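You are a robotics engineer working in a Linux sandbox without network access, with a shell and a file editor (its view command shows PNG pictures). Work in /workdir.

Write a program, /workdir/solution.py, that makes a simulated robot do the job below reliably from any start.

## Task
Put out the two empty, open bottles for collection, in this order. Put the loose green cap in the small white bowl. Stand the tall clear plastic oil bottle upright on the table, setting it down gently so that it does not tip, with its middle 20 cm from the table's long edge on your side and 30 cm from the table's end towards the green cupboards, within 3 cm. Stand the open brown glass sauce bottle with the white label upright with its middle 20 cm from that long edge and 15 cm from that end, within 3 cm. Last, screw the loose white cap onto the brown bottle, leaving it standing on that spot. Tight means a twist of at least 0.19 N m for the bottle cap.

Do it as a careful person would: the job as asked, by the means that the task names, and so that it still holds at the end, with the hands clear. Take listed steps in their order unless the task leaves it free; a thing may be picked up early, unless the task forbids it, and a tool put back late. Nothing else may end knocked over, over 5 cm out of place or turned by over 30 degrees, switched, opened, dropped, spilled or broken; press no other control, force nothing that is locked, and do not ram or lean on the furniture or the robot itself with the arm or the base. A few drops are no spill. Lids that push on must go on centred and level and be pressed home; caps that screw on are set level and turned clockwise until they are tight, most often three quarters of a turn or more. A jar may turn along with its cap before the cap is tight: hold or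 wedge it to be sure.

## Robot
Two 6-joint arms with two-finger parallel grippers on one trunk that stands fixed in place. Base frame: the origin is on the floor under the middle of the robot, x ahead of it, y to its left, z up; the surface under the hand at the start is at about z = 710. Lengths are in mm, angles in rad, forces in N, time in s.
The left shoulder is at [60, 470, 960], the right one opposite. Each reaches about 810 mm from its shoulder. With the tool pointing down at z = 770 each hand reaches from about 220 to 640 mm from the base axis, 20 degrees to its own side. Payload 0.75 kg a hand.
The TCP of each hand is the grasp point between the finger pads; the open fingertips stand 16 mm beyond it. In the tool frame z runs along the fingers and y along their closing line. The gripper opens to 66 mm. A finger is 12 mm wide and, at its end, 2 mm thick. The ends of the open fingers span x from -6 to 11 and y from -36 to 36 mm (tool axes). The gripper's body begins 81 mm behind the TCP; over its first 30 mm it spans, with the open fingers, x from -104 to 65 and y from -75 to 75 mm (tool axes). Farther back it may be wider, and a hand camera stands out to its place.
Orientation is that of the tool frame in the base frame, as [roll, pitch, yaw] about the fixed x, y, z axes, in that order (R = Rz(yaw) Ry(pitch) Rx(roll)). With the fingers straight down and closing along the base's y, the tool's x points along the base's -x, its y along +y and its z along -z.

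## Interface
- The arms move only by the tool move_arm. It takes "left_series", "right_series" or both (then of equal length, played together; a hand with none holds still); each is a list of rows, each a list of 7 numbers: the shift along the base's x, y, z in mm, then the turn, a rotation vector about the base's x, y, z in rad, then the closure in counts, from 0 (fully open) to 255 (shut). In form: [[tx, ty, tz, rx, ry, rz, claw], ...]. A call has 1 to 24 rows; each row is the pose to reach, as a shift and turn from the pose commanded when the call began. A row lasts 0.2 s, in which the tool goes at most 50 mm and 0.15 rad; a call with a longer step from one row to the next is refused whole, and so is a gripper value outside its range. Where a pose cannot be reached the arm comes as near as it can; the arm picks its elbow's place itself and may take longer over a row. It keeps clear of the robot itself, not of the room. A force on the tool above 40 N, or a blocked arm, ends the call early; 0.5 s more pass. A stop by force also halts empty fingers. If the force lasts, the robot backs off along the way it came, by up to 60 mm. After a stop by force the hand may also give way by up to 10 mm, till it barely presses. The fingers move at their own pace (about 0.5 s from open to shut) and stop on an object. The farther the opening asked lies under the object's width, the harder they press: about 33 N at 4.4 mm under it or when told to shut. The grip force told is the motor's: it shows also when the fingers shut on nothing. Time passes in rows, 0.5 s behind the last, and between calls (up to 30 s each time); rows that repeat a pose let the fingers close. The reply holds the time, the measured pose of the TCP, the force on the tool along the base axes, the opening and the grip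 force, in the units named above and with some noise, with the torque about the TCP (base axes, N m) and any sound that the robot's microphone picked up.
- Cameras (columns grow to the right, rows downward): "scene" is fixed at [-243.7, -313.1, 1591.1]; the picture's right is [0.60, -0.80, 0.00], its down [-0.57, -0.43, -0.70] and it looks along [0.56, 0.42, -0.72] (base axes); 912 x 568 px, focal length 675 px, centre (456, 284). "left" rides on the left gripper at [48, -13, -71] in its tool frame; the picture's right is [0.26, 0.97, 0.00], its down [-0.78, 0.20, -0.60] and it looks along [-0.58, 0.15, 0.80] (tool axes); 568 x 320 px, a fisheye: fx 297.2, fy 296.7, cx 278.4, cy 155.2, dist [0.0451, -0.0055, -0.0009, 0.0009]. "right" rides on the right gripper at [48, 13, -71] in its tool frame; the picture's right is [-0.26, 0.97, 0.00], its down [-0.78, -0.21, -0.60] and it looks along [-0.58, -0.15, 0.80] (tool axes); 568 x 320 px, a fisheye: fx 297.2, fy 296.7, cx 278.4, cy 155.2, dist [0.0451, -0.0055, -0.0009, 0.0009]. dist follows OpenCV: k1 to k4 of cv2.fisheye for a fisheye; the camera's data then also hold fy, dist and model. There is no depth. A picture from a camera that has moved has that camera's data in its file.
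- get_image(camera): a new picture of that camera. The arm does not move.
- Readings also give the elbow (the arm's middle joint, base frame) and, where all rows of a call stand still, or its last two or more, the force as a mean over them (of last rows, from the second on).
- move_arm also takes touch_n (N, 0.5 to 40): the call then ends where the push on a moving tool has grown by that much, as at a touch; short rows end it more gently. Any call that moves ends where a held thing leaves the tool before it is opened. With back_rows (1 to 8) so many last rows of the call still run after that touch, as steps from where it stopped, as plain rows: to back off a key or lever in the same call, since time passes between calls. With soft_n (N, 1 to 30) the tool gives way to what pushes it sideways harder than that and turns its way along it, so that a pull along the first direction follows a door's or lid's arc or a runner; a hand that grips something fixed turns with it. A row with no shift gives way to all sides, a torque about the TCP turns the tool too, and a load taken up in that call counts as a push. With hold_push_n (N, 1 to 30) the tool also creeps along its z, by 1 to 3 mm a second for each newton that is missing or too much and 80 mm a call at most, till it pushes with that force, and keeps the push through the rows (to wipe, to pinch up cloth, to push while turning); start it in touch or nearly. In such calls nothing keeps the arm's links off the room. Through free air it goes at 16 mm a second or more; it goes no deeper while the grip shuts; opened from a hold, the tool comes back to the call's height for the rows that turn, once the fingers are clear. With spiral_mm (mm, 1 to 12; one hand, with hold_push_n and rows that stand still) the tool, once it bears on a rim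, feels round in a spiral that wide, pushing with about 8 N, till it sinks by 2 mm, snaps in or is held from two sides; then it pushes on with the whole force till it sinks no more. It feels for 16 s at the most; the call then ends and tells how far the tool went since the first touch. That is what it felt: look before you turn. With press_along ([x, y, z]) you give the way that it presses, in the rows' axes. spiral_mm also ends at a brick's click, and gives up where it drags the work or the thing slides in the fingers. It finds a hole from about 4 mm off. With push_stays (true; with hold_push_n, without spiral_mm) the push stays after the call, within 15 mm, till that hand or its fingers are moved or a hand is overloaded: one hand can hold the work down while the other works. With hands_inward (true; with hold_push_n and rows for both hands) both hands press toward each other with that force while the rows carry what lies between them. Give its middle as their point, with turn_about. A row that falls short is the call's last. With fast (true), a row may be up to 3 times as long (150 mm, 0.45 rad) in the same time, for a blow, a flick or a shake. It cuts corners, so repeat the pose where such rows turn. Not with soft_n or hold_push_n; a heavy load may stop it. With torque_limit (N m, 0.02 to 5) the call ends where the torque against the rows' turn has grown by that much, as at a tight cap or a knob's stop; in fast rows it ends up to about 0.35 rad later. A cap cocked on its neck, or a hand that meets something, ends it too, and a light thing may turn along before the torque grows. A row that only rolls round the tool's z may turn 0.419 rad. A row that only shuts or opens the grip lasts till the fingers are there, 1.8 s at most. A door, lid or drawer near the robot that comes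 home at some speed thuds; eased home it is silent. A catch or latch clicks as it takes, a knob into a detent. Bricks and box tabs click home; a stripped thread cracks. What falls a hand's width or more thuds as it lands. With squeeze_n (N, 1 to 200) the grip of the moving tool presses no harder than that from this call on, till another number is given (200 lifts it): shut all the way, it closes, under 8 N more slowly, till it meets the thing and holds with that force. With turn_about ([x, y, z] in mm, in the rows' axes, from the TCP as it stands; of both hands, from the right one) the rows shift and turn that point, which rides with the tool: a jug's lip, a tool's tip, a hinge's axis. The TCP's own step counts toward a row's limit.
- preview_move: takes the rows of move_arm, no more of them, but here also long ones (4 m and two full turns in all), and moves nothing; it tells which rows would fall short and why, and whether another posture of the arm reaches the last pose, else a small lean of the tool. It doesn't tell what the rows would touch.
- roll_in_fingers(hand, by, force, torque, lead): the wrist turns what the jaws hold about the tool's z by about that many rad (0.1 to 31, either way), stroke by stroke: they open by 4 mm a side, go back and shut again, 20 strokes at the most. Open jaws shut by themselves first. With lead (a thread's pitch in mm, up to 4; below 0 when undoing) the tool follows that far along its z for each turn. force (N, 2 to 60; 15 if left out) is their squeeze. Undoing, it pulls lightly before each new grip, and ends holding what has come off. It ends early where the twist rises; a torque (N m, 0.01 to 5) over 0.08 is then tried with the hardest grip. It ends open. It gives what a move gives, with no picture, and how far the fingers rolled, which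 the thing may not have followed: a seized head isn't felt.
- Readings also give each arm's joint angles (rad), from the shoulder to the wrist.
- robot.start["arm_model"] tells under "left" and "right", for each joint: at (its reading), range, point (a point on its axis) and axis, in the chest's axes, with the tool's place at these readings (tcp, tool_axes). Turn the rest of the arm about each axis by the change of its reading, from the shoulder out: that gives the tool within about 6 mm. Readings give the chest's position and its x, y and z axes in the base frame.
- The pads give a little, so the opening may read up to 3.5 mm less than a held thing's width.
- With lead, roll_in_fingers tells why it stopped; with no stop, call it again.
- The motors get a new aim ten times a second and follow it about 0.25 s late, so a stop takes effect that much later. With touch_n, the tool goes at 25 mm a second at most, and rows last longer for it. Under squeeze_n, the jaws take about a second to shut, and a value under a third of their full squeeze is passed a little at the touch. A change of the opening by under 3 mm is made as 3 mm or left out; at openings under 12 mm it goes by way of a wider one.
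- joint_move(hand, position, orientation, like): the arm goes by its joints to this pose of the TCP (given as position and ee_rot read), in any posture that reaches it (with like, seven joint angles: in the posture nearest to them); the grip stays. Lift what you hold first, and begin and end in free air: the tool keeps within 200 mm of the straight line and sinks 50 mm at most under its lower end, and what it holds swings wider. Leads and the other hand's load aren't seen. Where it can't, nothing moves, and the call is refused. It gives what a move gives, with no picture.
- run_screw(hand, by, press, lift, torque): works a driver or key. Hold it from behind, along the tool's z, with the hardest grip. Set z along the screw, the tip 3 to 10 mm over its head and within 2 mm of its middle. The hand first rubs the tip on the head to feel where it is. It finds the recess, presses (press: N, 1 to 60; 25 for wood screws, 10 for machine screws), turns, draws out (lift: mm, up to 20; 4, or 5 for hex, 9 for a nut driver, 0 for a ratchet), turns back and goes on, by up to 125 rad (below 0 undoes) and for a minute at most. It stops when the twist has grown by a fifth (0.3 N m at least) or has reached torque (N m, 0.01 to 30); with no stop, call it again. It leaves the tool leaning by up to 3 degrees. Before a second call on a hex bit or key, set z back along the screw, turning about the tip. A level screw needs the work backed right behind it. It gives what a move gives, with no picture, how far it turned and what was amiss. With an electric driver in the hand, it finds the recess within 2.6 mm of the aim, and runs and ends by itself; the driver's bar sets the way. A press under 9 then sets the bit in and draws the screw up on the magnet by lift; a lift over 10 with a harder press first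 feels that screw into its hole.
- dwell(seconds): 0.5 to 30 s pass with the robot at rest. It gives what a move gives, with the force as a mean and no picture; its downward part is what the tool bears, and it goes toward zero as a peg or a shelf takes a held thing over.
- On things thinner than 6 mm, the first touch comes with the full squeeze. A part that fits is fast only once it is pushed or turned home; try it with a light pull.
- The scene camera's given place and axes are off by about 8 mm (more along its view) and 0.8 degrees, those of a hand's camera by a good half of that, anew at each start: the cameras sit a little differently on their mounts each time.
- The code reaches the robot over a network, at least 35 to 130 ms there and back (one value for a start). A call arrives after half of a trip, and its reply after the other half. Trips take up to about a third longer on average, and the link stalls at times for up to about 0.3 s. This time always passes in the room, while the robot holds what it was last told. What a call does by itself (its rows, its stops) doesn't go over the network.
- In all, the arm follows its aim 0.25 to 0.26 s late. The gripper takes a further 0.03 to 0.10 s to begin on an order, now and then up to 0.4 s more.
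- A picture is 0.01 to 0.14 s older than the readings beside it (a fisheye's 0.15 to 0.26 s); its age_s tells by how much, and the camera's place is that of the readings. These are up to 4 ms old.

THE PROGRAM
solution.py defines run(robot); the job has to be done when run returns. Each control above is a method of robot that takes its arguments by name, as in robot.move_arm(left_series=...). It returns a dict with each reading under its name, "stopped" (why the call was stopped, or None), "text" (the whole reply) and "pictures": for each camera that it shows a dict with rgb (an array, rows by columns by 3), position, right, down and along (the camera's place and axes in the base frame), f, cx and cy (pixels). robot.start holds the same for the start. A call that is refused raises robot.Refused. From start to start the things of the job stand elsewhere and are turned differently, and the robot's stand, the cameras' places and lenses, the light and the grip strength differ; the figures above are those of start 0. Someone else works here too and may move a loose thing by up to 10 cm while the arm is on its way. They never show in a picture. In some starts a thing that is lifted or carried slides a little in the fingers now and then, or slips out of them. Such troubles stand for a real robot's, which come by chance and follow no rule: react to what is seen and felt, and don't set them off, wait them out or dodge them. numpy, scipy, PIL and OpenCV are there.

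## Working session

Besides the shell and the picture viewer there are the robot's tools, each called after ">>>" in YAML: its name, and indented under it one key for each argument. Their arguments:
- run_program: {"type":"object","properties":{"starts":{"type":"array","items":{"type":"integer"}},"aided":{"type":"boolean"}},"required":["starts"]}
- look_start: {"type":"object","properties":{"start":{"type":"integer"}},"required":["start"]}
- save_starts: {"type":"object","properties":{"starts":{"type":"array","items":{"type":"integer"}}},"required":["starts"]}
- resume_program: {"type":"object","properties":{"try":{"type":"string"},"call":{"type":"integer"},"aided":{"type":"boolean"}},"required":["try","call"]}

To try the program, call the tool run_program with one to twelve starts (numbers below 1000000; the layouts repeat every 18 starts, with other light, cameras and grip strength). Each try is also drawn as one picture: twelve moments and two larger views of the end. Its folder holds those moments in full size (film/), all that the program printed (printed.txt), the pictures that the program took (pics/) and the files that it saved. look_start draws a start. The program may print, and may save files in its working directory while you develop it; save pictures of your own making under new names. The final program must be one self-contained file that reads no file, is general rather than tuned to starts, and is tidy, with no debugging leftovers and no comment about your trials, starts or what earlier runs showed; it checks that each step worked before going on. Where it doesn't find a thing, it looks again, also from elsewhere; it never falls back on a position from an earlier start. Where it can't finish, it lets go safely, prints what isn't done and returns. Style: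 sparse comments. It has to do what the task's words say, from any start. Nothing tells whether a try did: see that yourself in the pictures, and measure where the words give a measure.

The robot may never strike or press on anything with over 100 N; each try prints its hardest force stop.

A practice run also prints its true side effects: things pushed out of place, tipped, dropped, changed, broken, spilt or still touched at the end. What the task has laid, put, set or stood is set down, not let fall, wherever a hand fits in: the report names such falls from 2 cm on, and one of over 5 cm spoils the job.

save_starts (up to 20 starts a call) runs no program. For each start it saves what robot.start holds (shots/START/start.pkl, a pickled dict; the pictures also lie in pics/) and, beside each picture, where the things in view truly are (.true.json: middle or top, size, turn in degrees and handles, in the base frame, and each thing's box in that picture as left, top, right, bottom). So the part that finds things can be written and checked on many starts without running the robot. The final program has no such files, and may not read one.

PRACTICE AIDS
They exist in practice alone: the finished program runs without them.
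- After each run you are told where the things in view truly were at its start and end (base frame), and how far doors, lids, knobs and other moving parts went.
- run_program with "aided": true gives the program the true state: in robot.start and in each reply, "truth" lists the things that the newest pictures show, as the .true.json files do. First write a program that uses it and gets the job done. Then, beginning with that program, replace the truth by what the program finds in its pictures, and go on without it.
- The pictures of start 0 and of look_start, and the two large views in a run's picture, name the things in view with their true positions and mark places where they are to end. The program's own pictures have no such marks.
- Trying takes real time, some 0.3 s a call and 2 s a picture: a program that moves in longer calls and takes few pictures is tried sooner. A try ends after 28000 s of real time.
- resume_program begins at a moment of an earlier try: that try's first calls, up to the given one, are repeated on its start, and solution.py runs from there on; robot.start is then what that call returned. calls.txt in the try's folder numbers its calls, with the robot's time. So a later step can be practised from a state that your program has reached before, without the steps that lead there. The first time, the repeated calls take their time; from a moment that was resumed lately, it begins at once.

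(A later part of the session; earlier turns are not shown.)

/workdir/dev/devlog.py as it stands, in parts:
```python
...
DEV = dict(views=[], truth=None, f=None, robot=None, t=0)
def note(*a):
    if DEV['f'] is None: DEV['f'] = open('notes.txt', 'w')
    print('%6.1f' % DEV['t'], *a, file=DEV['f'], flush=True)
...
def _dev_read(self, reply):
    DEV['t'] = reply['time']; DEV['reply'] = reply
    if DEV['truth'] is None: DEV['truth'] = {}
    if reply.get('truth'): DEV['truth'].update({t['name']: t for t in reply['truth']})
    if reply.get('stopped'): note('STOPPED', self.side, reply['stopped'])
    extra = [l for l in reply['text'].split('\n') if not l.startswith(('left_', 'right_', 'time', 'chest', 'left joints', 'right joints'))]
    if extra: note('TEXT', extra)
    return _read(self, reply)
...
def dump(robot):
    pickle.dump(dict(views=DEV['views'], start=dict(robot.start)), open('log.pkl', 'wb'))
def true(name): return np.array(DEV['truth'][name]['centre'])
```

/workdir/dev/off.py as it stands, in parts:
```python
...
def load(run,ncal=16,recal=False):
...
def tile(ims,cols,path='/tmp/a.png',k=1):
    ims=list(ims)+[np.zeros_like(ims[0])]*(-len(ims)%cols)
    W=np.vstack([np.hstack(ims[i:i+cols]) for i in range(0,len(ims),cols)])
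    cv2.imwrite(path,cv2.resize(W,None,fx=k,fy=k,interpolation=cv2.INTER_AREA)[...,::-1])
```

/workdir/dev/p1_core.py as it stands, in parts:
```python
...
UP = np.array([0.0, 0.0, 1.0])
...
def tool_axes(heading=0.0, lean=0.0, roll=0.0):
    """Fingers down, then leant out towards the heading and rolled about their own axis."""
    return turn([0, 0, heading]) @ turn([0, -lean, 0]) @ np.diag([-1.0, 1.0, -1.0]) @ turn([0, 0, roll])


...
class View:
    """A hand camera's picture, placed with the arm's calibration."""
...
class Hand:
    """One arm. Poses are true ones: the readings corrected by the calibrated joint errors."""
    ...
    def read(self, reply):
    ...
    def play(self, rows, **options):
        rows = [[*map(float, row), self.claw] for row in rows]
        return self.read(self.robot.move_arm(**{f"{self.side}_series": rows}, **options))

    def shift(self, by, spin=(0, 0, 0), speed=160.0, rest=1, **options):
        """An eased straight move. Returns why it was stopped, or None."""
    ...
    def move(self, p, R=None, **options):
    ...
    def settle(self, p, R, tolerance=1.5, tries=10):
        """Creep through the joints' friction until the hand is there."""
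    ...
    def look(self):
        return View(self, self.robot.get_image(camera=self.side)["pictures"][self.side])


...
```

```bash
cd /workdir; sed "s/'size': [^]]*], //g; s/'foot_top_z'/z/g; s/'name': //g; s/'centre': //g" runs/008_start0/notes.txt | cut -c1-190
```

```text
  82.0 settle True 1 [-0.5 -2.1  6.6] [-1.4 -0.7  0.1]
  83.6 settle True 0 [-0.5  0.2  0.6] [-0.5  0.2  0.6]
  88.4 settle True 3 [-1.3  1.4 -2.5] [ 1.   0.4 -0.5]
  89.8 grip [334.  120.  729.7] [ 1.1 -0.  -0.5] F [-5.1  6.8  3.7] T [-1. -6. -7.] w 35.5
  91.6 {'lid', [325.0, 124.0, 804.0], 'yaw': -90.0, 'tilt': 2, z: [794.0, 814.0]}
  96.5 settle True 3 [-2.1 -5.3  3.8] [2.  0.5 1.3]
  99.6 settle True 2 [ 2.  -0.   9.4] [-1.4 -0.1 -1.1]
 103.0 STOPPED left stopped in row 5 (left hand): the force on the tool passed its limit at 40 N (the readings are from after the stop); the commanded pose is now the measured one
 103.0 TEXT ['stops so far: 1, the hardest at 40 N', 'stopped in row 5 (left hand): the force on the tool passed its limit at 40 N (the readings are from after the stop); the commanded pose 
 103.0 settle False 1 [10.1 -7.9 21.8] [12.1 -9.8 20.6]
 103.8 TEXT ['stops so far: 1, the hardest at 40 N']
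 103.8 down [441.1 245.2 770.8] [12.2 -9.8 40.6] F [-0.1  0.7  3.5] T [20.  6.  2.] w 35.5
 104.5 TEXT ['stops so far: 1, the hardest at 40 N']
 104.5 down [441.4 245.  770.7] [ 12.5 -10.   40.5] F [-7.8  5.   4.8] T [18. 35. -1.] w 35.5
 105.3 TEXT ['stops so far: 1, the hardest at 40 N']
 105.3 down [442.1 244.5 770.1] [ 13.2 -10.5  39.9] F [-6.6  4.2  6.2] T [15.  7.  3.] w 35.5
 106.0 TEXT ['stops so far: 1, the hardest at 40 N']
 106.0 down [443.2 244.2 769.9] [ 14.2 -10.8  39.6] F [-7.   2.7  8. ] T [ 17. -31.   7.] w 35.5
 106.8 TEXT ['stops so far: 1, the hardest at 40 N']
 106.8 down [443.9 243.7 769.2] [ 15.  -11.3  38.9] F [-9.1  4.2 10.4] T [ 15. -82.  10.] w 35.5
 107.5 TEXT ['stops so far: 1, the hardest at 40 N']
 107.5 down [444.7 243.3 768.6] [ 15.8 -11.7  38.3] F [-7.3  2.9 11.8] T [  15. -117.   14.] w 35.5
 108.3 TEXT ['stops so far: 1, the hardest at 40 N']
 108.3 down [445.6 242.3 768.2] [ 16.7 -12.7  37.9] F [-12.4   7.1  15.2] T [  12. -162.   24.] w 35.5
 109.0 TEXT ['stops so far: 1, the hardest at 40 N']
 109.0 down [446.3 242.3 767.8] [ 17.3 -12.7  37.5] F [-17.1   7.   16.7] T [  15. -211.   27.] w 35.5
 109.8 TEXT ['stops so far: 1, the hardest at 40 N']
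 109.8 down [447.  241.5 767.1] [ 18.1 -13.5  36.8] F [-16.8   7.4  19.8] T [  15. -229.   32.] w 35.5
 109.8 {'lid', [444.0, 242.0, 757.0], 'yaw': -89.0, 'tilt': 5, z: [746.0, 768.0]}
 110.8 TEXT ['stops so far: 1, the hardest at 40 N']
 112.2 TEXT ['stops so far: 1, the hardest at 40 N']
 112.2 open [447.2 241.4 767.2] [ 18.3 -13.6  36.9] F [-7.9  2.3 13.2] T [   8. -165.   24.] w 44.4
 114.4 TEXT ['stops so far: 1, the hardest at 40 N']
 115.7 TEXT ['stops so far: 1, the hardest at 40 N']
 115.7 {'lid', [427.0, 253.0, 726.0], 'yaw': -112.0, 'tilt': 0, z: [717.0, 735.0]}
 119.0 TEXT ['stops so far: 1, the hardest at 40 N']
 119.0 sunflower oil bottle lean 0.75
 123.9 TEXT ['stops so far: 1, the hardest at 40 N']
 125.5 TEXT ['stops so far: 1, the hardest at 40 N']
 127.3 TEXT ['stops so far: 1, the hardest at 40 N']
 128.3 TEXT ['stops so far: 1, the hardest at 40 N']
 128.3 settle True 1 [-1.6  3.6 -8.1] [ 0.9 -0.3 -0.7]
 130.1 TEXT ['stops so far: 1, the hardest at 40 N']
 130.1 settle True 0 [-0.5 -1.8 -0.3] [-0.5 -1.8 -0.3]
 131.7 TEXT ['stops so far: 1, the hardest at 40 N']
 131.7 settle True 0 [ 0.  -0.1 -1.1] [ 0.  -0.1 -1.1]
 133.3 TEXT ['stops so far: 1, the hardest at 40 N']
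 133.3 grip [583.7  37.9 970.6] [ 0.9  0.2 -1. ] F [-7.7  7.7  0.8] T [18. 31.  1.] w 30.3
 133.3 {'sunflower oil bottle', [581.0, 40.0, 847.0], 'yaw': -90.0, 'tilt': 0, z: [710.0, 983.0]}
 134.9 TEXT ['stops so far: 1, the hardest at 40 N']
 135.9 TEXT ['stops so far: 1, the hardest at 40 N']
 136.6 TEXT ['stops so far: 1, the hardest at 40 N']
 137.4 TEXT ['stops so far: 1, the hardest at 40 N']
 138.3 TEXT ['stops so far: 1, the hardest at 40 N']
 139.1 TEXT ['stops so far: 1, the hardest at 40 N']
 139.9 TEXT ['stops so far: 1, the hardest at 40 N']
 139.9 settle True 6 [ -1.9  -1.6 -10.1] [0.1 0.1 2. ]
 139.9 {'sunflower oil bottle', [581.0, 39.0, 870.0], 'yaw': -90.0, 'tilt': 1, z: [732.0, 1007.0]}
 144.2 TEXT ['stops so far: 1, the hardest at 40 N']
 145.3 TEXT ['stops so far: 1, the hardest at 40 N']
 146.3 TEXT ['stops so far: 1, the hardest at 40 N']
 147.3 TEXT ['stops so far: 1, the hardest at 40 N']
 148.0 TEXT ['stops so far: 1, the hardest at 40 N']
 148.8 TEXT ['stops so far: 1, the hardest at 40 N']
 149.5 TEXT ['stops so far: 1, the hardest at 40 N']
 149.5 settle True 6 [-0.5 -2.  13.4] [ 1.   1.5 -1.6]
 149.5 {'sunflower oil bottle', [401.0, 52.0, 866.0], 'yaw': -90.0, 'tilt': 0, z: [729.0, 1003.0]}
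 150.4 TEXT ['stops so far: 1, the hardest at 40 N']
 150.4 down [404.6  48.3 991.2] [ 1.8  0.6 19.6] F [-2.9  6.5  1.9] T [30. 20. 18.] w 30.3
 151.1 TEXT ['stops so far: 1, the hardest at 40 N']
 151.1 down [404.8  47.6 990.9] [ 2.1 -0.2 19.3] F [-1.2  2.7  4.1] T [30. 25. 21.] w 30.3
 151.9 TEXT ['stops so far: 1, the hardest at 40 N']
 151.9 down [405.   46.8 989.3] [ 2.2 -0.9 17.7] F [-1.   2.4  2.7] T [25. 25. 19.] w 30.3
 152.6 TEXT ['stops so far: 1, the hardest at 40 N']
 152.6 down [405.5  46.4 988.2] [ 2.8 -1.3 16.6] F [ 2.8 -4.1  5.2] T [30. 25. 16.] w 30.3
 153.4 TEXT ['stops so far: 1, the hardest at 40 N']
 153.4 down [405.7  46.1 985.9] [ 2.9 -1.7 14.3] F [ 2.2 -3.6  7. ] T [31. 24. 20.] w 30.3
 154.1 TEXT ['stops so far: 1, the hardest at 40 N']
 154.1 down [405.8  46.1 983.1] [ 3.1 -1.6 11.5] F [ 1.5 -3.3  6.6] T [28. 24. 20.] w 30.3
 154.9 TEXT ['stops so far: 1, the hardest at 40 N']
 154.9 down [405.9  46.4 980.9] [ 3.1 -1.3  9.3] F [ 2.1 -2.7  5.6] T [35. 23. 16.] w 30.3
 155.7 TEXT ['stops so far: 1, the hardest at 40 N']
 155.7 down [405.7  46.5 978.1] [ 3.  -1.3  6.5] F [ 1.9 -3.6  5.9] T [29. 22. 21.] w 30.3
 156.4 TEXT ['stops so far: 1, the hardest at 40 N']
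 156.4 down [405.7  46.5 975.8] [ 2.9 -1.2  4.2] F [ 2.5 -3.1  6.2] T [32. 21. 24.] w 30.3
 157.2 TEXT ['stops so far: 1, the hardest at 40 N']
 157.2 down [406.   46.4 972.7] [ 3.3 -1.3  1.1] F [ 2.  -3.4  6. ] T [30. 22. 20.] w 30.3
 157.9 TEXT ['stops so far: 1, the hardest at 40 N']
 157.9 down [406.   46.4 971.1] [ 3.3 -1.3 -0.5] F [ 2.2 -4.3  7.7] T [37. 32. 20.] w 30.3
 158.7 TEXT ['stops so far: 1, the hardest at 40 N']
 158.7 down [406.4  46.  971. ] [ 3.6 -1.7 -0.6] F [ 2.8 -2.7  7.9] T [41. 24. 18.] w 30.3
 159.4 TEXT ['stops so far: 1, the hardest at 40 N']
 159.4 down [406.7  45.5 970.9] [ 4.  -2.3 -0.7] F [ 2.6 -3.5  9.1] T [41. 24. 18.] w 30.3
 160.2 TEXT ['stops so far: 1, the hardest at 40 N']
 160.2 down [407.3  44.8 970.7] [ 4.6 -2.9 -0.9] F [ 2.6 -3.9 10.2] T [42. 25. 21.] w 30.3
 160.2 {'sunflower oil bottle', [406.0, 46.0, 847.0], 'yaw': -90.0, 'tilt': 1, z: [710.0, 984.0]}
 161.2 TEXT ['stops so far: 1, the hardest at 40 N']
 161.2 up [407.   44.5 970.6] [ 4.2 -3.2 -0.9] F [-1.1  3.5  3.6] T [-37. -37. -26.] w 30.3
 163.0 TEXT ['stops so far: 1, the hardest at 40 N']
 163.0 open [407.4  44.8 970.8] [ 4.7 -3.  -0.8] F [ 0.7 -0.8  1.1] T [12. 11.  8.] w 45.1
 164.4 TEXT ['stops so far: 1, the hardest at 40 N']
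 164.4 {'sunflower oil bottle', [407.0, 45.0, 846.0], 'yaw': -90.0, 'tilt': 0, z: [710.0, 983.0]}
 167.0 TEXT ['stops so far: 1, the hardest at 40 N']
 167.0 {'sunflower oil bottle', [407.0, 45.0, 846.0], 'yaw': -90.0, 'tilt': 0, z: [710.0, 983.0]}
 168.6 TEXT ['stops so far: 1, the hardest at 40 N']
 172.7 TEXT ['stops so far: 1, the hardest at 40 N']
 172.7 fish sauce bottle lean 0.75
 176.5 TEXT ['stops so far: 1, the hardest at 40 N']
 178.9 TEXT ['stops so far: 1, the hardest at 40 N']
 180.7 TEXT ['stops so far: 1, the hardest at 40 N']
 181.9 TEXT ['stops so far: 1, the hardest at 40 N']
 182.6 TEXT ['stops so far: 1, the hardest at 40 N']
 183.4 TEXT ['stops so far: 1, the hardest at 40 N']
 184.1 TEXT ['stops so far: 1, the hardest at 40 N']
 184.9 TEXT ['stops so far: 1, the hardest at 40 N']
 184.9 settle True 5 [-2.  -1.1 -7.1] [1.1 0.  0.6]
 186.7 TEXT ['stops so far: 1, the hardest at 40 N']
 188.1 TEXT ['stops so far: 1, the hardest at 40 N']
 188.8 TEXT ['stops so far: 1, the hardest at 40 N']
 188.8 settle True 2 [ 0.7 -0.2 16.1] [-0.3  0.7 -0.2]
 190.4 TEXT ['stops so far: 1, the hardest at 40 N']
 191.2 TEXT ['stops so far: 1, the hardest at 40 N']
 191.2 settle True 1 [ 1.2 -1.6 -0.5] [ 0.8 -0.3 -0.5]
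 192.6 TEXT ['stops so far: 1, the hardest at 40 N']
 192.6 grip [ 602.3 -204.7  890.1] [ 0.1  0.8 -0.5] F [-12.2  -5.4   1. ] T [ 12. -42.   0.] w 25.2
 192.6 {'fish sauce bottle', [598.0, -206.0, 810.0], 'yaw': 111.0, 'tilt': 1, z: [710.0, 911.0]}
 194.2 TEXT ['stops so far: 1, the hardest at 40 N']
 195.6 TEXT ['stops so far: 1, the hardest at 40 N']
 196.7 TEXT ['stops so far: 1, the hardest at 40 N']
 196.7 settle True 2 [ -1.5  -1.  -20.5] [-1.   0.9 -1. ]
 196.7 {'fish sauce bottle', [599.0, -205.0, 830.0], 'yaw': 111.0, 'tilt': 2, z: [728.0, 932.0]}
 201.8 TEXT ['stops so far: 1, the hardest at 40 N']
 203.1 TEXT ['stops so far: 1, the hardest at 40 N']
 204.1 TEXT ['stops so far: 1, the hardest at 40 N']
 205.3 TEXT ['stops so far: 1, the hardest at 40 N']
 205.3 settle True 3 [ 6.9  0.8 17.1] [-0.3  0.1  0.3]
 205.3 {'fish sauce bottle', [400.0, -97.0, 830.0], 'yaw': 107.0, 'tilt': 3, z: [728.0, 932.0]}
 206.1 TEXT ['stops so far: 1, the hardest at 40 N']
 206.1 down [404.4 -98.7 910. ] [ 1.2 -0.3 19.4] F [0.5 2.1 4. ] T [-13.   3. -21.] w 24.8
 206.9 TEXT ['stops so far: 1, the hardest at 40 N']
 206.9 down [404.6 -98.2 907.7] [ 1.4  0.3 17.2] F [0.  2.7 3.7] T [-33.   4. -32.] w 24.8
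 207.7 TEXT ['stops so far: 1, the hardest at 40 N']
 207.7 down [404.2 -98.6 904.5] [ 1.  -0.1 13.9] F [0.2 0.1 3.6] T [-30.   3. -31.] w 24.8
 208.4 TEXT ['stops so far: 1, the hardest at 40 N']
 208.4 down [404.5 -98.3 902.6] [ 1.3  0.1 12. ] F [0.  2.4 4.4] T [-33.   6. -34.] w 24.8
 209.2 TEXT ['stops so far: 1, the hardest at 40 N']
 209.2 down [404.2 -98.9 900. ] [ 1.  -0.4  9.4] F [-0.1  2.4  3.2] T [-31.   0. -36.] w 24.8
 209.9 TEXT ['stops so far: 1, the hardest at 40 N']
 209.9 down [404.3 -98.6 897.7] [ 1.1 -0.1  7.1] F [0.5 2.2 3.3] T [-32.   1. -35.] w 24.8
 210.7 TEXT ['stops so far: 1, the hardest at 40 N']
 210.7 down [404.5 -98.1 895.2] [1.3 0.3 4.6] F [1.  2.1 3.4] T [-28.  -4. -35.] w 24.8
 211.4 TEXT ['stops so far: 1, the hardest at 40 N']
 211.4 down [404.4 -98.4 892.6] [1.2 0.  2.1] F [0.7 2.9 4. ] T [-28.  -2. -32.] w 24.8
 212.2 TEXT ['stops so far: 1, the hardest at 40 N']
 212.2 down [404.7 -98.2 892. ] [1.5 0.3 1.4] F [-1.7 -1.4  6.6] T [-38.   8. -35.] w 24.8
 213.0 TEXT ['stops so far: 1, the hardest at 40 N']
 213.0 down [405.1 -97.7 892. ] [1.9 0.7 1.4] F [-0.7 -0.1  7. ] T [-41.   4. -33.] w 24.4
 213.7 TEXT ['stops so far: 1, the hardest at 40 N']
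 213.7 down [405.9 -97.1 891.8] [2.7 1.3 1.2] F [-1.3  0.1  8. ] T [-48.   2. -34.] w 24.1
 214.5 TEXT ['stops so far: 1, the hardest at 40 N']
 214.5 down [406.3 -96.6 891.9] [3.1 1.9 1.3] F [-0.2  1.3  8.8] T [-46.   0. -34.] w 24.1
 215.2 TEXT ['stops so far: 1, the hardest at 40 N']
 215.2 down [407.1 -95.8 891.6] [3.9 2.6 1. ] F [-0.7 -0.3 11.4] T [-47.  -6. -35.] w 24.1
 216.0 TEXT ['stops so far: 1, the hardest at 40 N']
 216.0 down [407.8 -95.2 891.5] [4.6 3.2 0.9] F [-1.  -0.8 11.9] T [-46.  -1. -36.] w 24.1
 216.0 {'fish sauce bottle', [402.0, -95.0, 811.0], 'yaw': 110.0, 'tilt': 2, z: [710.0, 912.0]}
 217.0 TEXT ['stops so far: 1, the hardest at 40 N']
 217.0 up [406.9 -95.6 891.4] [3.7 2.9 0.8] F [-1.2 -1.3  6.7] T [ -4. -19.  12.] w 24.1
 218.4 TEXT ['stops so far: 1, the hardest at 40 N']
 218.4 open [405.8 -97.  886.1] [ 2.6  1.5 -4.5] F [0.4 0.9 3.9] T [-17.  -9.   2.] w 45.1
 219.7 TEXT ['stops so far: 1, the hardest at 40 N']
 219.7 {'fish sauce bottle', [405.0, -94.0, 810.0], 'yaw': 111.0, 'tilt': 0, z: [710.0, 910.0]}
 222.1 TEXT ['stops so far: 1, the hardest at 40 N']
 222.1 {'fish sauce bottle', [405.0, -94.0, 810.0], 'yaw': 111.0, 'tilt': 0, z: [710.0, 910.0]}
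 224.1 TEXT ['stops so far: 1, the hardest at 40 N']
 227.9 TEXT ['stops so far: 1, the hardest at 40 N']
 230.2 TEXT ['stops so far: 1, the hardest at 40 N']
 231.0 TEXT ['stops so far: 1, the hardest at 40 N']
 231.0 settle True 1 [0.9 0.2 4.1] [ 0.5 -0.2 -0.5]
 232.6 TEXT ['stops so far: 1, the hardest at 40 N']
 232.6 settle True 0 [ 0.6 -0.1  0.8] [ 0.6 -0.1  0.8]
 235.0 TEXT ['stops so far: 1, the hardest at 40 N']
 235.0 settle True 0 [-0.3  0.  -0.6] [-0.3  0.  -0.6]
 236.6 TEXT ['stops so far: 1, the hardest at 40 N']
 236.6 grip [ 340.6 -190.   732.7] [-0.4  0.  -1.3] F [1.4 0.2 6.6] T [-13.  25.  -5.] w 31.1
 236.6 {'bottle cap', [340.0, -188.0, 722.0], 'yaw': -90.0, 'tilt': 0, z: [710.0, 734.0]}
 240.0 TEXT ['stops so far: 1, the hardest at 40 N']
 240.0 {'bottle cap', [339.0, -189.0, 963.0], 'yaw': -90.0, 'tilt': 2, z: [950.0, 976.0]}
 243.3 TEXT ['stops so far: 1, the hardest at 40 N']
 244.4 TEXT ['stops so far: 1, the hardest at 40 N']
 245.2 TEXT ['stops so far: 1, the hardest at 40 N']
 245.9 TEXT ['stops so far: 1, the hardest at 40 N']
 246.7 TEXT ['stops so far: 1, the hardest at 40 N']
 247.5 TEXT ['stops so far: 1, the hardest at 40 N']
 248.2 TEXT ['stops so far: 1, the hardest at 40 N']
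 248.2 settle True 6 [ 1.8 -0.5 10.6] [-0.7  0.1 -0.2]
 248.2 {'bottle cap', [405.0, -92.0, 973.0], 'yaw': -106.0, 'tilt': 0, z: [961.0, 985.0]} {'fish sauce bottle', [405.0, -94.0, 810.0], 'yaw': 111.0, 'tilt': 0, z: [710.0, 910.0]}
 249.6 TEXT ['stops so far: 1, the hardest at 40 N']
 250.4 TEXT ['stops so far: 1, the hardest at 40 N']
 251.1 TEXT ['stops so far: 1, the hardest at 40 N']
 251.9 TEXT ['stops so far: 1, the hardest at 40 N']
 252.7 TEXT ['stops so far: 1, the hardest at 40 N']
 253.4 TEXT ['stops so far: 1, the hardest at 40 N']
 253.4 settle True 5 [ 0.7 -0.1  5.1] [0.2 0.9 0.3]
 253.4 {'bottle cap', [406.0, -92.0, 948.0], 'yaw': -107.0, 'tilt': 0, z: [936.0, 961.0]} {'fish sauce bottle', [405.0, -94.0, 810.0], 'yaw': 111.0, 'tilt': 0, z: [710.0, 910.0]}
 254.6 TEXT ['stops so far: 1, the hardest at 40 N']
 255.6 TEXT ['stops so far: 1, the hardest at 40 N']
 255.6 settle True 1 [1.2 1.8 6.7] [-0.1  0.2 -0.7]
 255.6 {'bottle cap', [406.0, -92.0, 930.0], 'yaw': -107.0, 'tilt': 0, z: [918.0, 943.0]} {'fish sauce bottle', [405.0, -94.0, 810.0], 'yaw': 111.0, 'tilt': 0, z: [710.0, 910.0]}
```

View /workdir/runs/008_start0/film.png

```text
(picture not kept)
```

```bash
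cd /workdir/dev; sed -i "s/'left joints', 'right joints'))/'left joints', 'right joints', 'stops so far', 'stopped in'))/" devlog.py; cat >> devlog.py <<'E'
def resume(robot, run):
    d = pickle.load(open(f'/workdir/runs/{run}/log.pkl', 'rb'))
    now = robot.start
    robot.start = d['start']
    hands = Hand(robot, 'left'), Hand(robot, 'right')
    reply = robot.dwell(seconds=0.5)
    for h in hands:
        View(h, d['start']['pictures'][h.side])
        v = [v for v in d['views'] if v['side'] == h.side][-1]
        h.joint_error, h.mount_error = v['je'], v['me']
        h.read(reply); h.claw = 255 if reply[h.side + '_grasp_force'] > 3 else int(255 * (1 - h.opening / 66))
    return hands
def tr(*names):
    return ' '.join('%s %s y%.0f t%d' % (n[:6], np.array(DEV['truth'][n]['centre']).astype(int), DEV['truth'][n]['yaw'], DEV['truth'][n]['tilt']) for n in names)
def st(h, tag, p=None): note(tag, h.p, '' if p is None else h.p - p, 'F', h.force, 'T', (h.torque * 100).round(), 'w', h.opening, 'q6 %.3f' % h.q[5])
E
cat > e4.py <<'E'
N=('bottle cap','fish sauce bottle')
def run(robot):
    L,R=resume(robot,'008_start0')
    try:
        R.look(); note(tr(*N))
        t=R.p+np.r_[true(N[1])[:2]-true(N[0])[:2],0]
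        R.move(t+10*UP,tool_axes(0,0,-3.0)); R.settle(t+10*UP,tool_axes(0,0,-3.0),1); R.look(); note(tr(*N))
        t=R.p+np.r_[true(N[1])[:2]-true(N[0])[:2],0]; t[2]=940
        R.settle(t,R.R,.8); R.look(); note(tr(*N))
        for k in range(14):
            R.shift(np.r_[(t-R.p)[:2]*.6,-2.],rest=0); st(R,'down',t)
        R.look(); note(tr(*N))
        for k in range(11):
            r=R.play([np.r_[0,0,0,R.R[:,2]*.125*i] for i in (1,2,3,4)],hold_push_n=15,torque_limit=.3); st(R,'turn',t); R.look(); note(tr(*N))
            if r['stopped']: break
    finally: dump(robot)
E
cat p1_core.py devlog.py e4.py > ../solution.py; tail -3 ../runs/008_start0/calls.txt
```

```text
210 254.6 s move_arm
211 255.6 s move_arm
212 255.6 s get_image
```

>>> resume_program:
  try: "008_start0"
  call: 212
  aided: true

```text
start 0: the program ran to its end; ended at 302 s after 52 calls; force stops 1, the hardest at 40 N; side effects: sauce/cap is still touched; picture: runs/009_start0/film.png
truly, at the start (base frame, mm): lid middle [330.0, 120.0, 719.0], turned -90.0 degrees; small bowl middle [426.0, 255.0, 732.0], turned -165.0 degrees; sunflower oil bottle middle [580.0, 40.0, 846.0], turned -90.0 degrees; arm mounting strip top [340.0, 400.0, 710.0], turned -90.0 degrees; fish sauce bottle middle [599.0, -207.0, 810.0], turned 111.0 degrees; bottle cap middle [340.0, -190.0, 722.0], turned -90.0 degrees; wooden mortar middle [610.0, 300.0, 794.0], turned 150.0 degrees; wooden pestle middle [630.0, 329.0, 850.0], turned -69.0 degrees
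truly, at the end (base frame, mm): lid middle [427.0, 253.0, 726.0], turned -112.0 degrees; small bowl middle [427.0, 254.0, 732.0], turned -165.0 degrees; sunflower oil bottle middle [407.0, 45.0, 846.0], turned -90.0 degrees; arm mounting strip top [340.0, 400.0, 710.0], turned -90.0 degrees; fish sauce bottle middle [411.0, -87.0, 810.0], turned 67.0 degrees; bottle cap middle [411.0, -87.0, 903.0], turned 128.0 degrees; lime middle [800.0, 20.0, 733.0], turned -70.0 degrees; egg middle [822.0, -139.0, 751.0], turned -107.0 degrees
truly, parts that move: dial turns from 0 (shut) to 355 (open) degrees: 0 at the start, 0 to 0 on the way, 0 at the end; gas knob turns from 0 (shut) to 100 (open) degrees: 0 at the start, 0 to 0 on the way, 0 at the end
```

```bash
cd /workdir; cut -c1-230 runs/009_start0/notes.txt; cd dev; cat > v2.py <<'E'
from off import *
H,V,T=load(sys.argv[1]); idx=eval(sys.argv[2]); ims=[]
for i in idx:
    im=V[i].rgb.copy(); cv2.putText(im,f'{i} t{V[i].t:.0f}',(4,16),0,.55,(0,255,255),2); ims.append(im)
tile(ims,int(sys.argv[3]),k=float(sys.argv[4]))
E
python3 v2.py 008_start0 "[16,17,18,19,21,22,27,28,29,30,31,38,39,40,41,42,49,50,51,52,53,55,56,57]" 4 .8
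```

```text
 256.7 bottle [406 -92 930] y-107 t0 fish s [405 -94 810] y111 t0
 271.8 bottle [402 -94 938] y68 t2 fish s [405 -94 810] y111 t0
 276.2 bottle [405 -94 927] y69 t2 fish s [405 -94 810] y111 t0
 277.1 down [407.9 -95.9 939.9] [ 0.7 -0.  -0.1] F [3.4 4.4 5.1] T [-30.  29.   3.] w 30.7 q6 -2.121
 277.8 down [407.6 -95.2 938.8] [ 0.4  0.7 -1.2] F [3.3 3.5 6.2] T [-33.  33.   3.] w 30.7 q6 -2.121
 278.6 down [406.9 -95.8 935.9] [-0.3  0.1 -4.1] F [4.6 3.4 5. ] T [-32.  32.   1.] w 30.7 q6 -2.121
 279.3 down [406.9 -95.7 934.3] [-0.2  0.2 -5.7] F [3.8 3.9 6.4] T [-34.  33.   2.] w 30.7 q6 -2.121
 280.1 down [406.6 -95.9 932.3] [-0.5 -0.1 -7.7] F [4.1 3.3 5.8] T [-31.  34.   0.] w 30.7 q6 -2.121
 280.8 down [407.  -95.4 932.1] [-0.1  0.4 -7.9] F [1.7 2.3 5.6] T [-31.  32.  -1.] w 30.7 q6 -2.121
 281.6 down [407.2 -95.4 930.8] [ 0.1  0.4 -9.2] F [3.3 3.2 6. ] T [-28.  36.   0.] w 30.7 q6 -2.121
 282.3 down [407.2 -95.9 929. ] [  0.1  -0.1 -11. ] F [2.9 2.7 6.6] T [-30.  36.   2.] w 30.7 q6 -2.121
 283.1 down [407.2 -95.8 927.1] [  0.1   0.  -12.9] F [2.9 2.  6.2] T [-31.  37.   1.] w 30.7 q6 -2.121
 283.9 down [406.9 -95.8 925.1] [ -0.2   0.  -14.9] F [1.8 2.4 6.1] T [-30.  32.   1.] w 30.7 q6 -2.121
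 284.6 down [407.2 -95.8 922.7] [  0.1   0.  -17.3] F [3.1 2.7 5.3] T [-36.  30.   0.] w 30.7 q6 -2.121
 285.4 down [407.  -96.1 920.7] [ -0.1  -0.3 -19.3] F [2.5 2.2 6.2] T [-30.  33.   2.] w 30.7 q6 -2.121
 286.1 down [406.7 -96.1 919.1] [ -0.4  -0.3 -20.9] F [ 3.7  4.2 10.5] T [-44.  49.  -1.] w 30.7 q6 -2.121
 286.9 down [407.1 -95.9 919. ] [ -0.   -0.1 -21. ] F [ 2.3  1.9 10.8] T [-61.  59.   1.] w 30.7 q6 -2.121
 286.9 bottle [405 -94 906] y69 t1 fish s [406 -93 810] y111 t1
 288.3 turn [409.1 -95.6 917.7] [  2.    0.2 -22.3] F [ 5.1  4.4 18.7] T [-62.  44.  10.] w 30.7 q6 -1.621
 288.3 bottle [407 -93 905] y41 t0 fish s [407 -93 810] y110 t0
 289.7 turn [408.4 -95.5 917.1] [  1.2   0.4 -22.9] F [ 6.   3.3 19.7] T [-71.  71.  15.] w 31.1 q6 -1.124
 289.7 bottle [407 -92 905] y12 t0 fish s [407 -92 810] y110 t0
 291.1 turn [408.9 -93.3 917. ] [  1.8   2.5 -23. ] F [ 7.4  6.8 21.2] T [-59.  64.  12.] w 31.1 q6 -0.618
 291.1 bottle [408 -90 905] y-18 t1 fish s [408 -91 810] y110 t1
 292.5 turn [410.1 -93.5 916.4] [  3.    2.4 -23.6] F [ 8.4  8.2 19.8] T [-53.  16.   9.] w 31.1 q6 -0.122
 292.5 bottle [410 -90 905] y-47 t1 fish s [408 -91 810] y109 t1
 293.9 turn [410.2 -92.7 915.7] [  3.1   3.1 -24.3] F [ 8.3  8.1 20.4] T [-73.  19.  10.] w 30.7 q6 0.370
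 293.9 bottle [411 -90 904] y-75 t1 fish s [409 -89 811] y102 t1
 295.3 turn [411.1 -93.4 914.6] [  4.    2.5 -25.4] F [ 6.9  7.1 19.5] T [-98.  11.   9.] w 31.1 q6 0.866
 295.3 bottle [412 -91 904] y-103 t2 fish s [410 -88 811] y95 t2
 296.7 turn [409.1 -92.8 913.5] [  2.    3.  -26.5] F [ 7.7  8.  19.3] T [-121.   49.   16.] w 31.4 q6 1.360
 296.7 bottle [410 -91 904] y-132 t2 fish s [410 -88 811] y92 t2
 298.2 turn [407.7 -90.9 912.4] [  0.6   4.9 -27.6] F [ 4.1  5.5 16.6] T [-60.  43.  11.] w 31.8 q6 1.861
 298.2 bottle [408 -89 904] y-163 t2 fish s [409 -87 811] y91 t1
 299.7 turn [409.5 -88.3 911.5] [  2.4   7.5 -28.5] F [ 9.9 11.5 19.4] T [-49.  33.  16.] w 31.8 q6 2.356
 299.7 bottle [410 -87 903] y167 t1 fish s [410 -86 810] y90 t1
 301.1 turn [411.3 -90.  910.1] [  4.2   5.8 -29.9] F [ 8.3  8.2 20.5] T [-51.  27.  33.] w 31.1 q6 2.831
 301.1 bottle [411 -88 903] y140 t0 fish s [411 -88 810] y77 t0
 302.1 TEXT ['right hand out of reach, approached as far as the arm can: row 2 (row 2: joint 6 at its end (1 is at the shoulder); short by 0.0 mm and 0.017 rad)']
 302.1 turn [411.9 -90.  909.5] [  4.8   5.9 -30.5] F [ 5.8  7.  17.5] T [-54. -20.  26.] w 30.7 q6 3.044
 302.1 bottle [411 -87 903] y128 t0 fish s [411 -87 810] y67 t0Traceback (most recent call last):
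  File "/workdir/dev/v2.py", line 4, in <module>
    im=V[i].rgb.copy(); cv2.putText(im,f'{i} t{V[i].t:.0f}',(4,16),0,.55,(0,255,255),2); ims.append(im)
       ~^^^
IndexError: list index out of range
```

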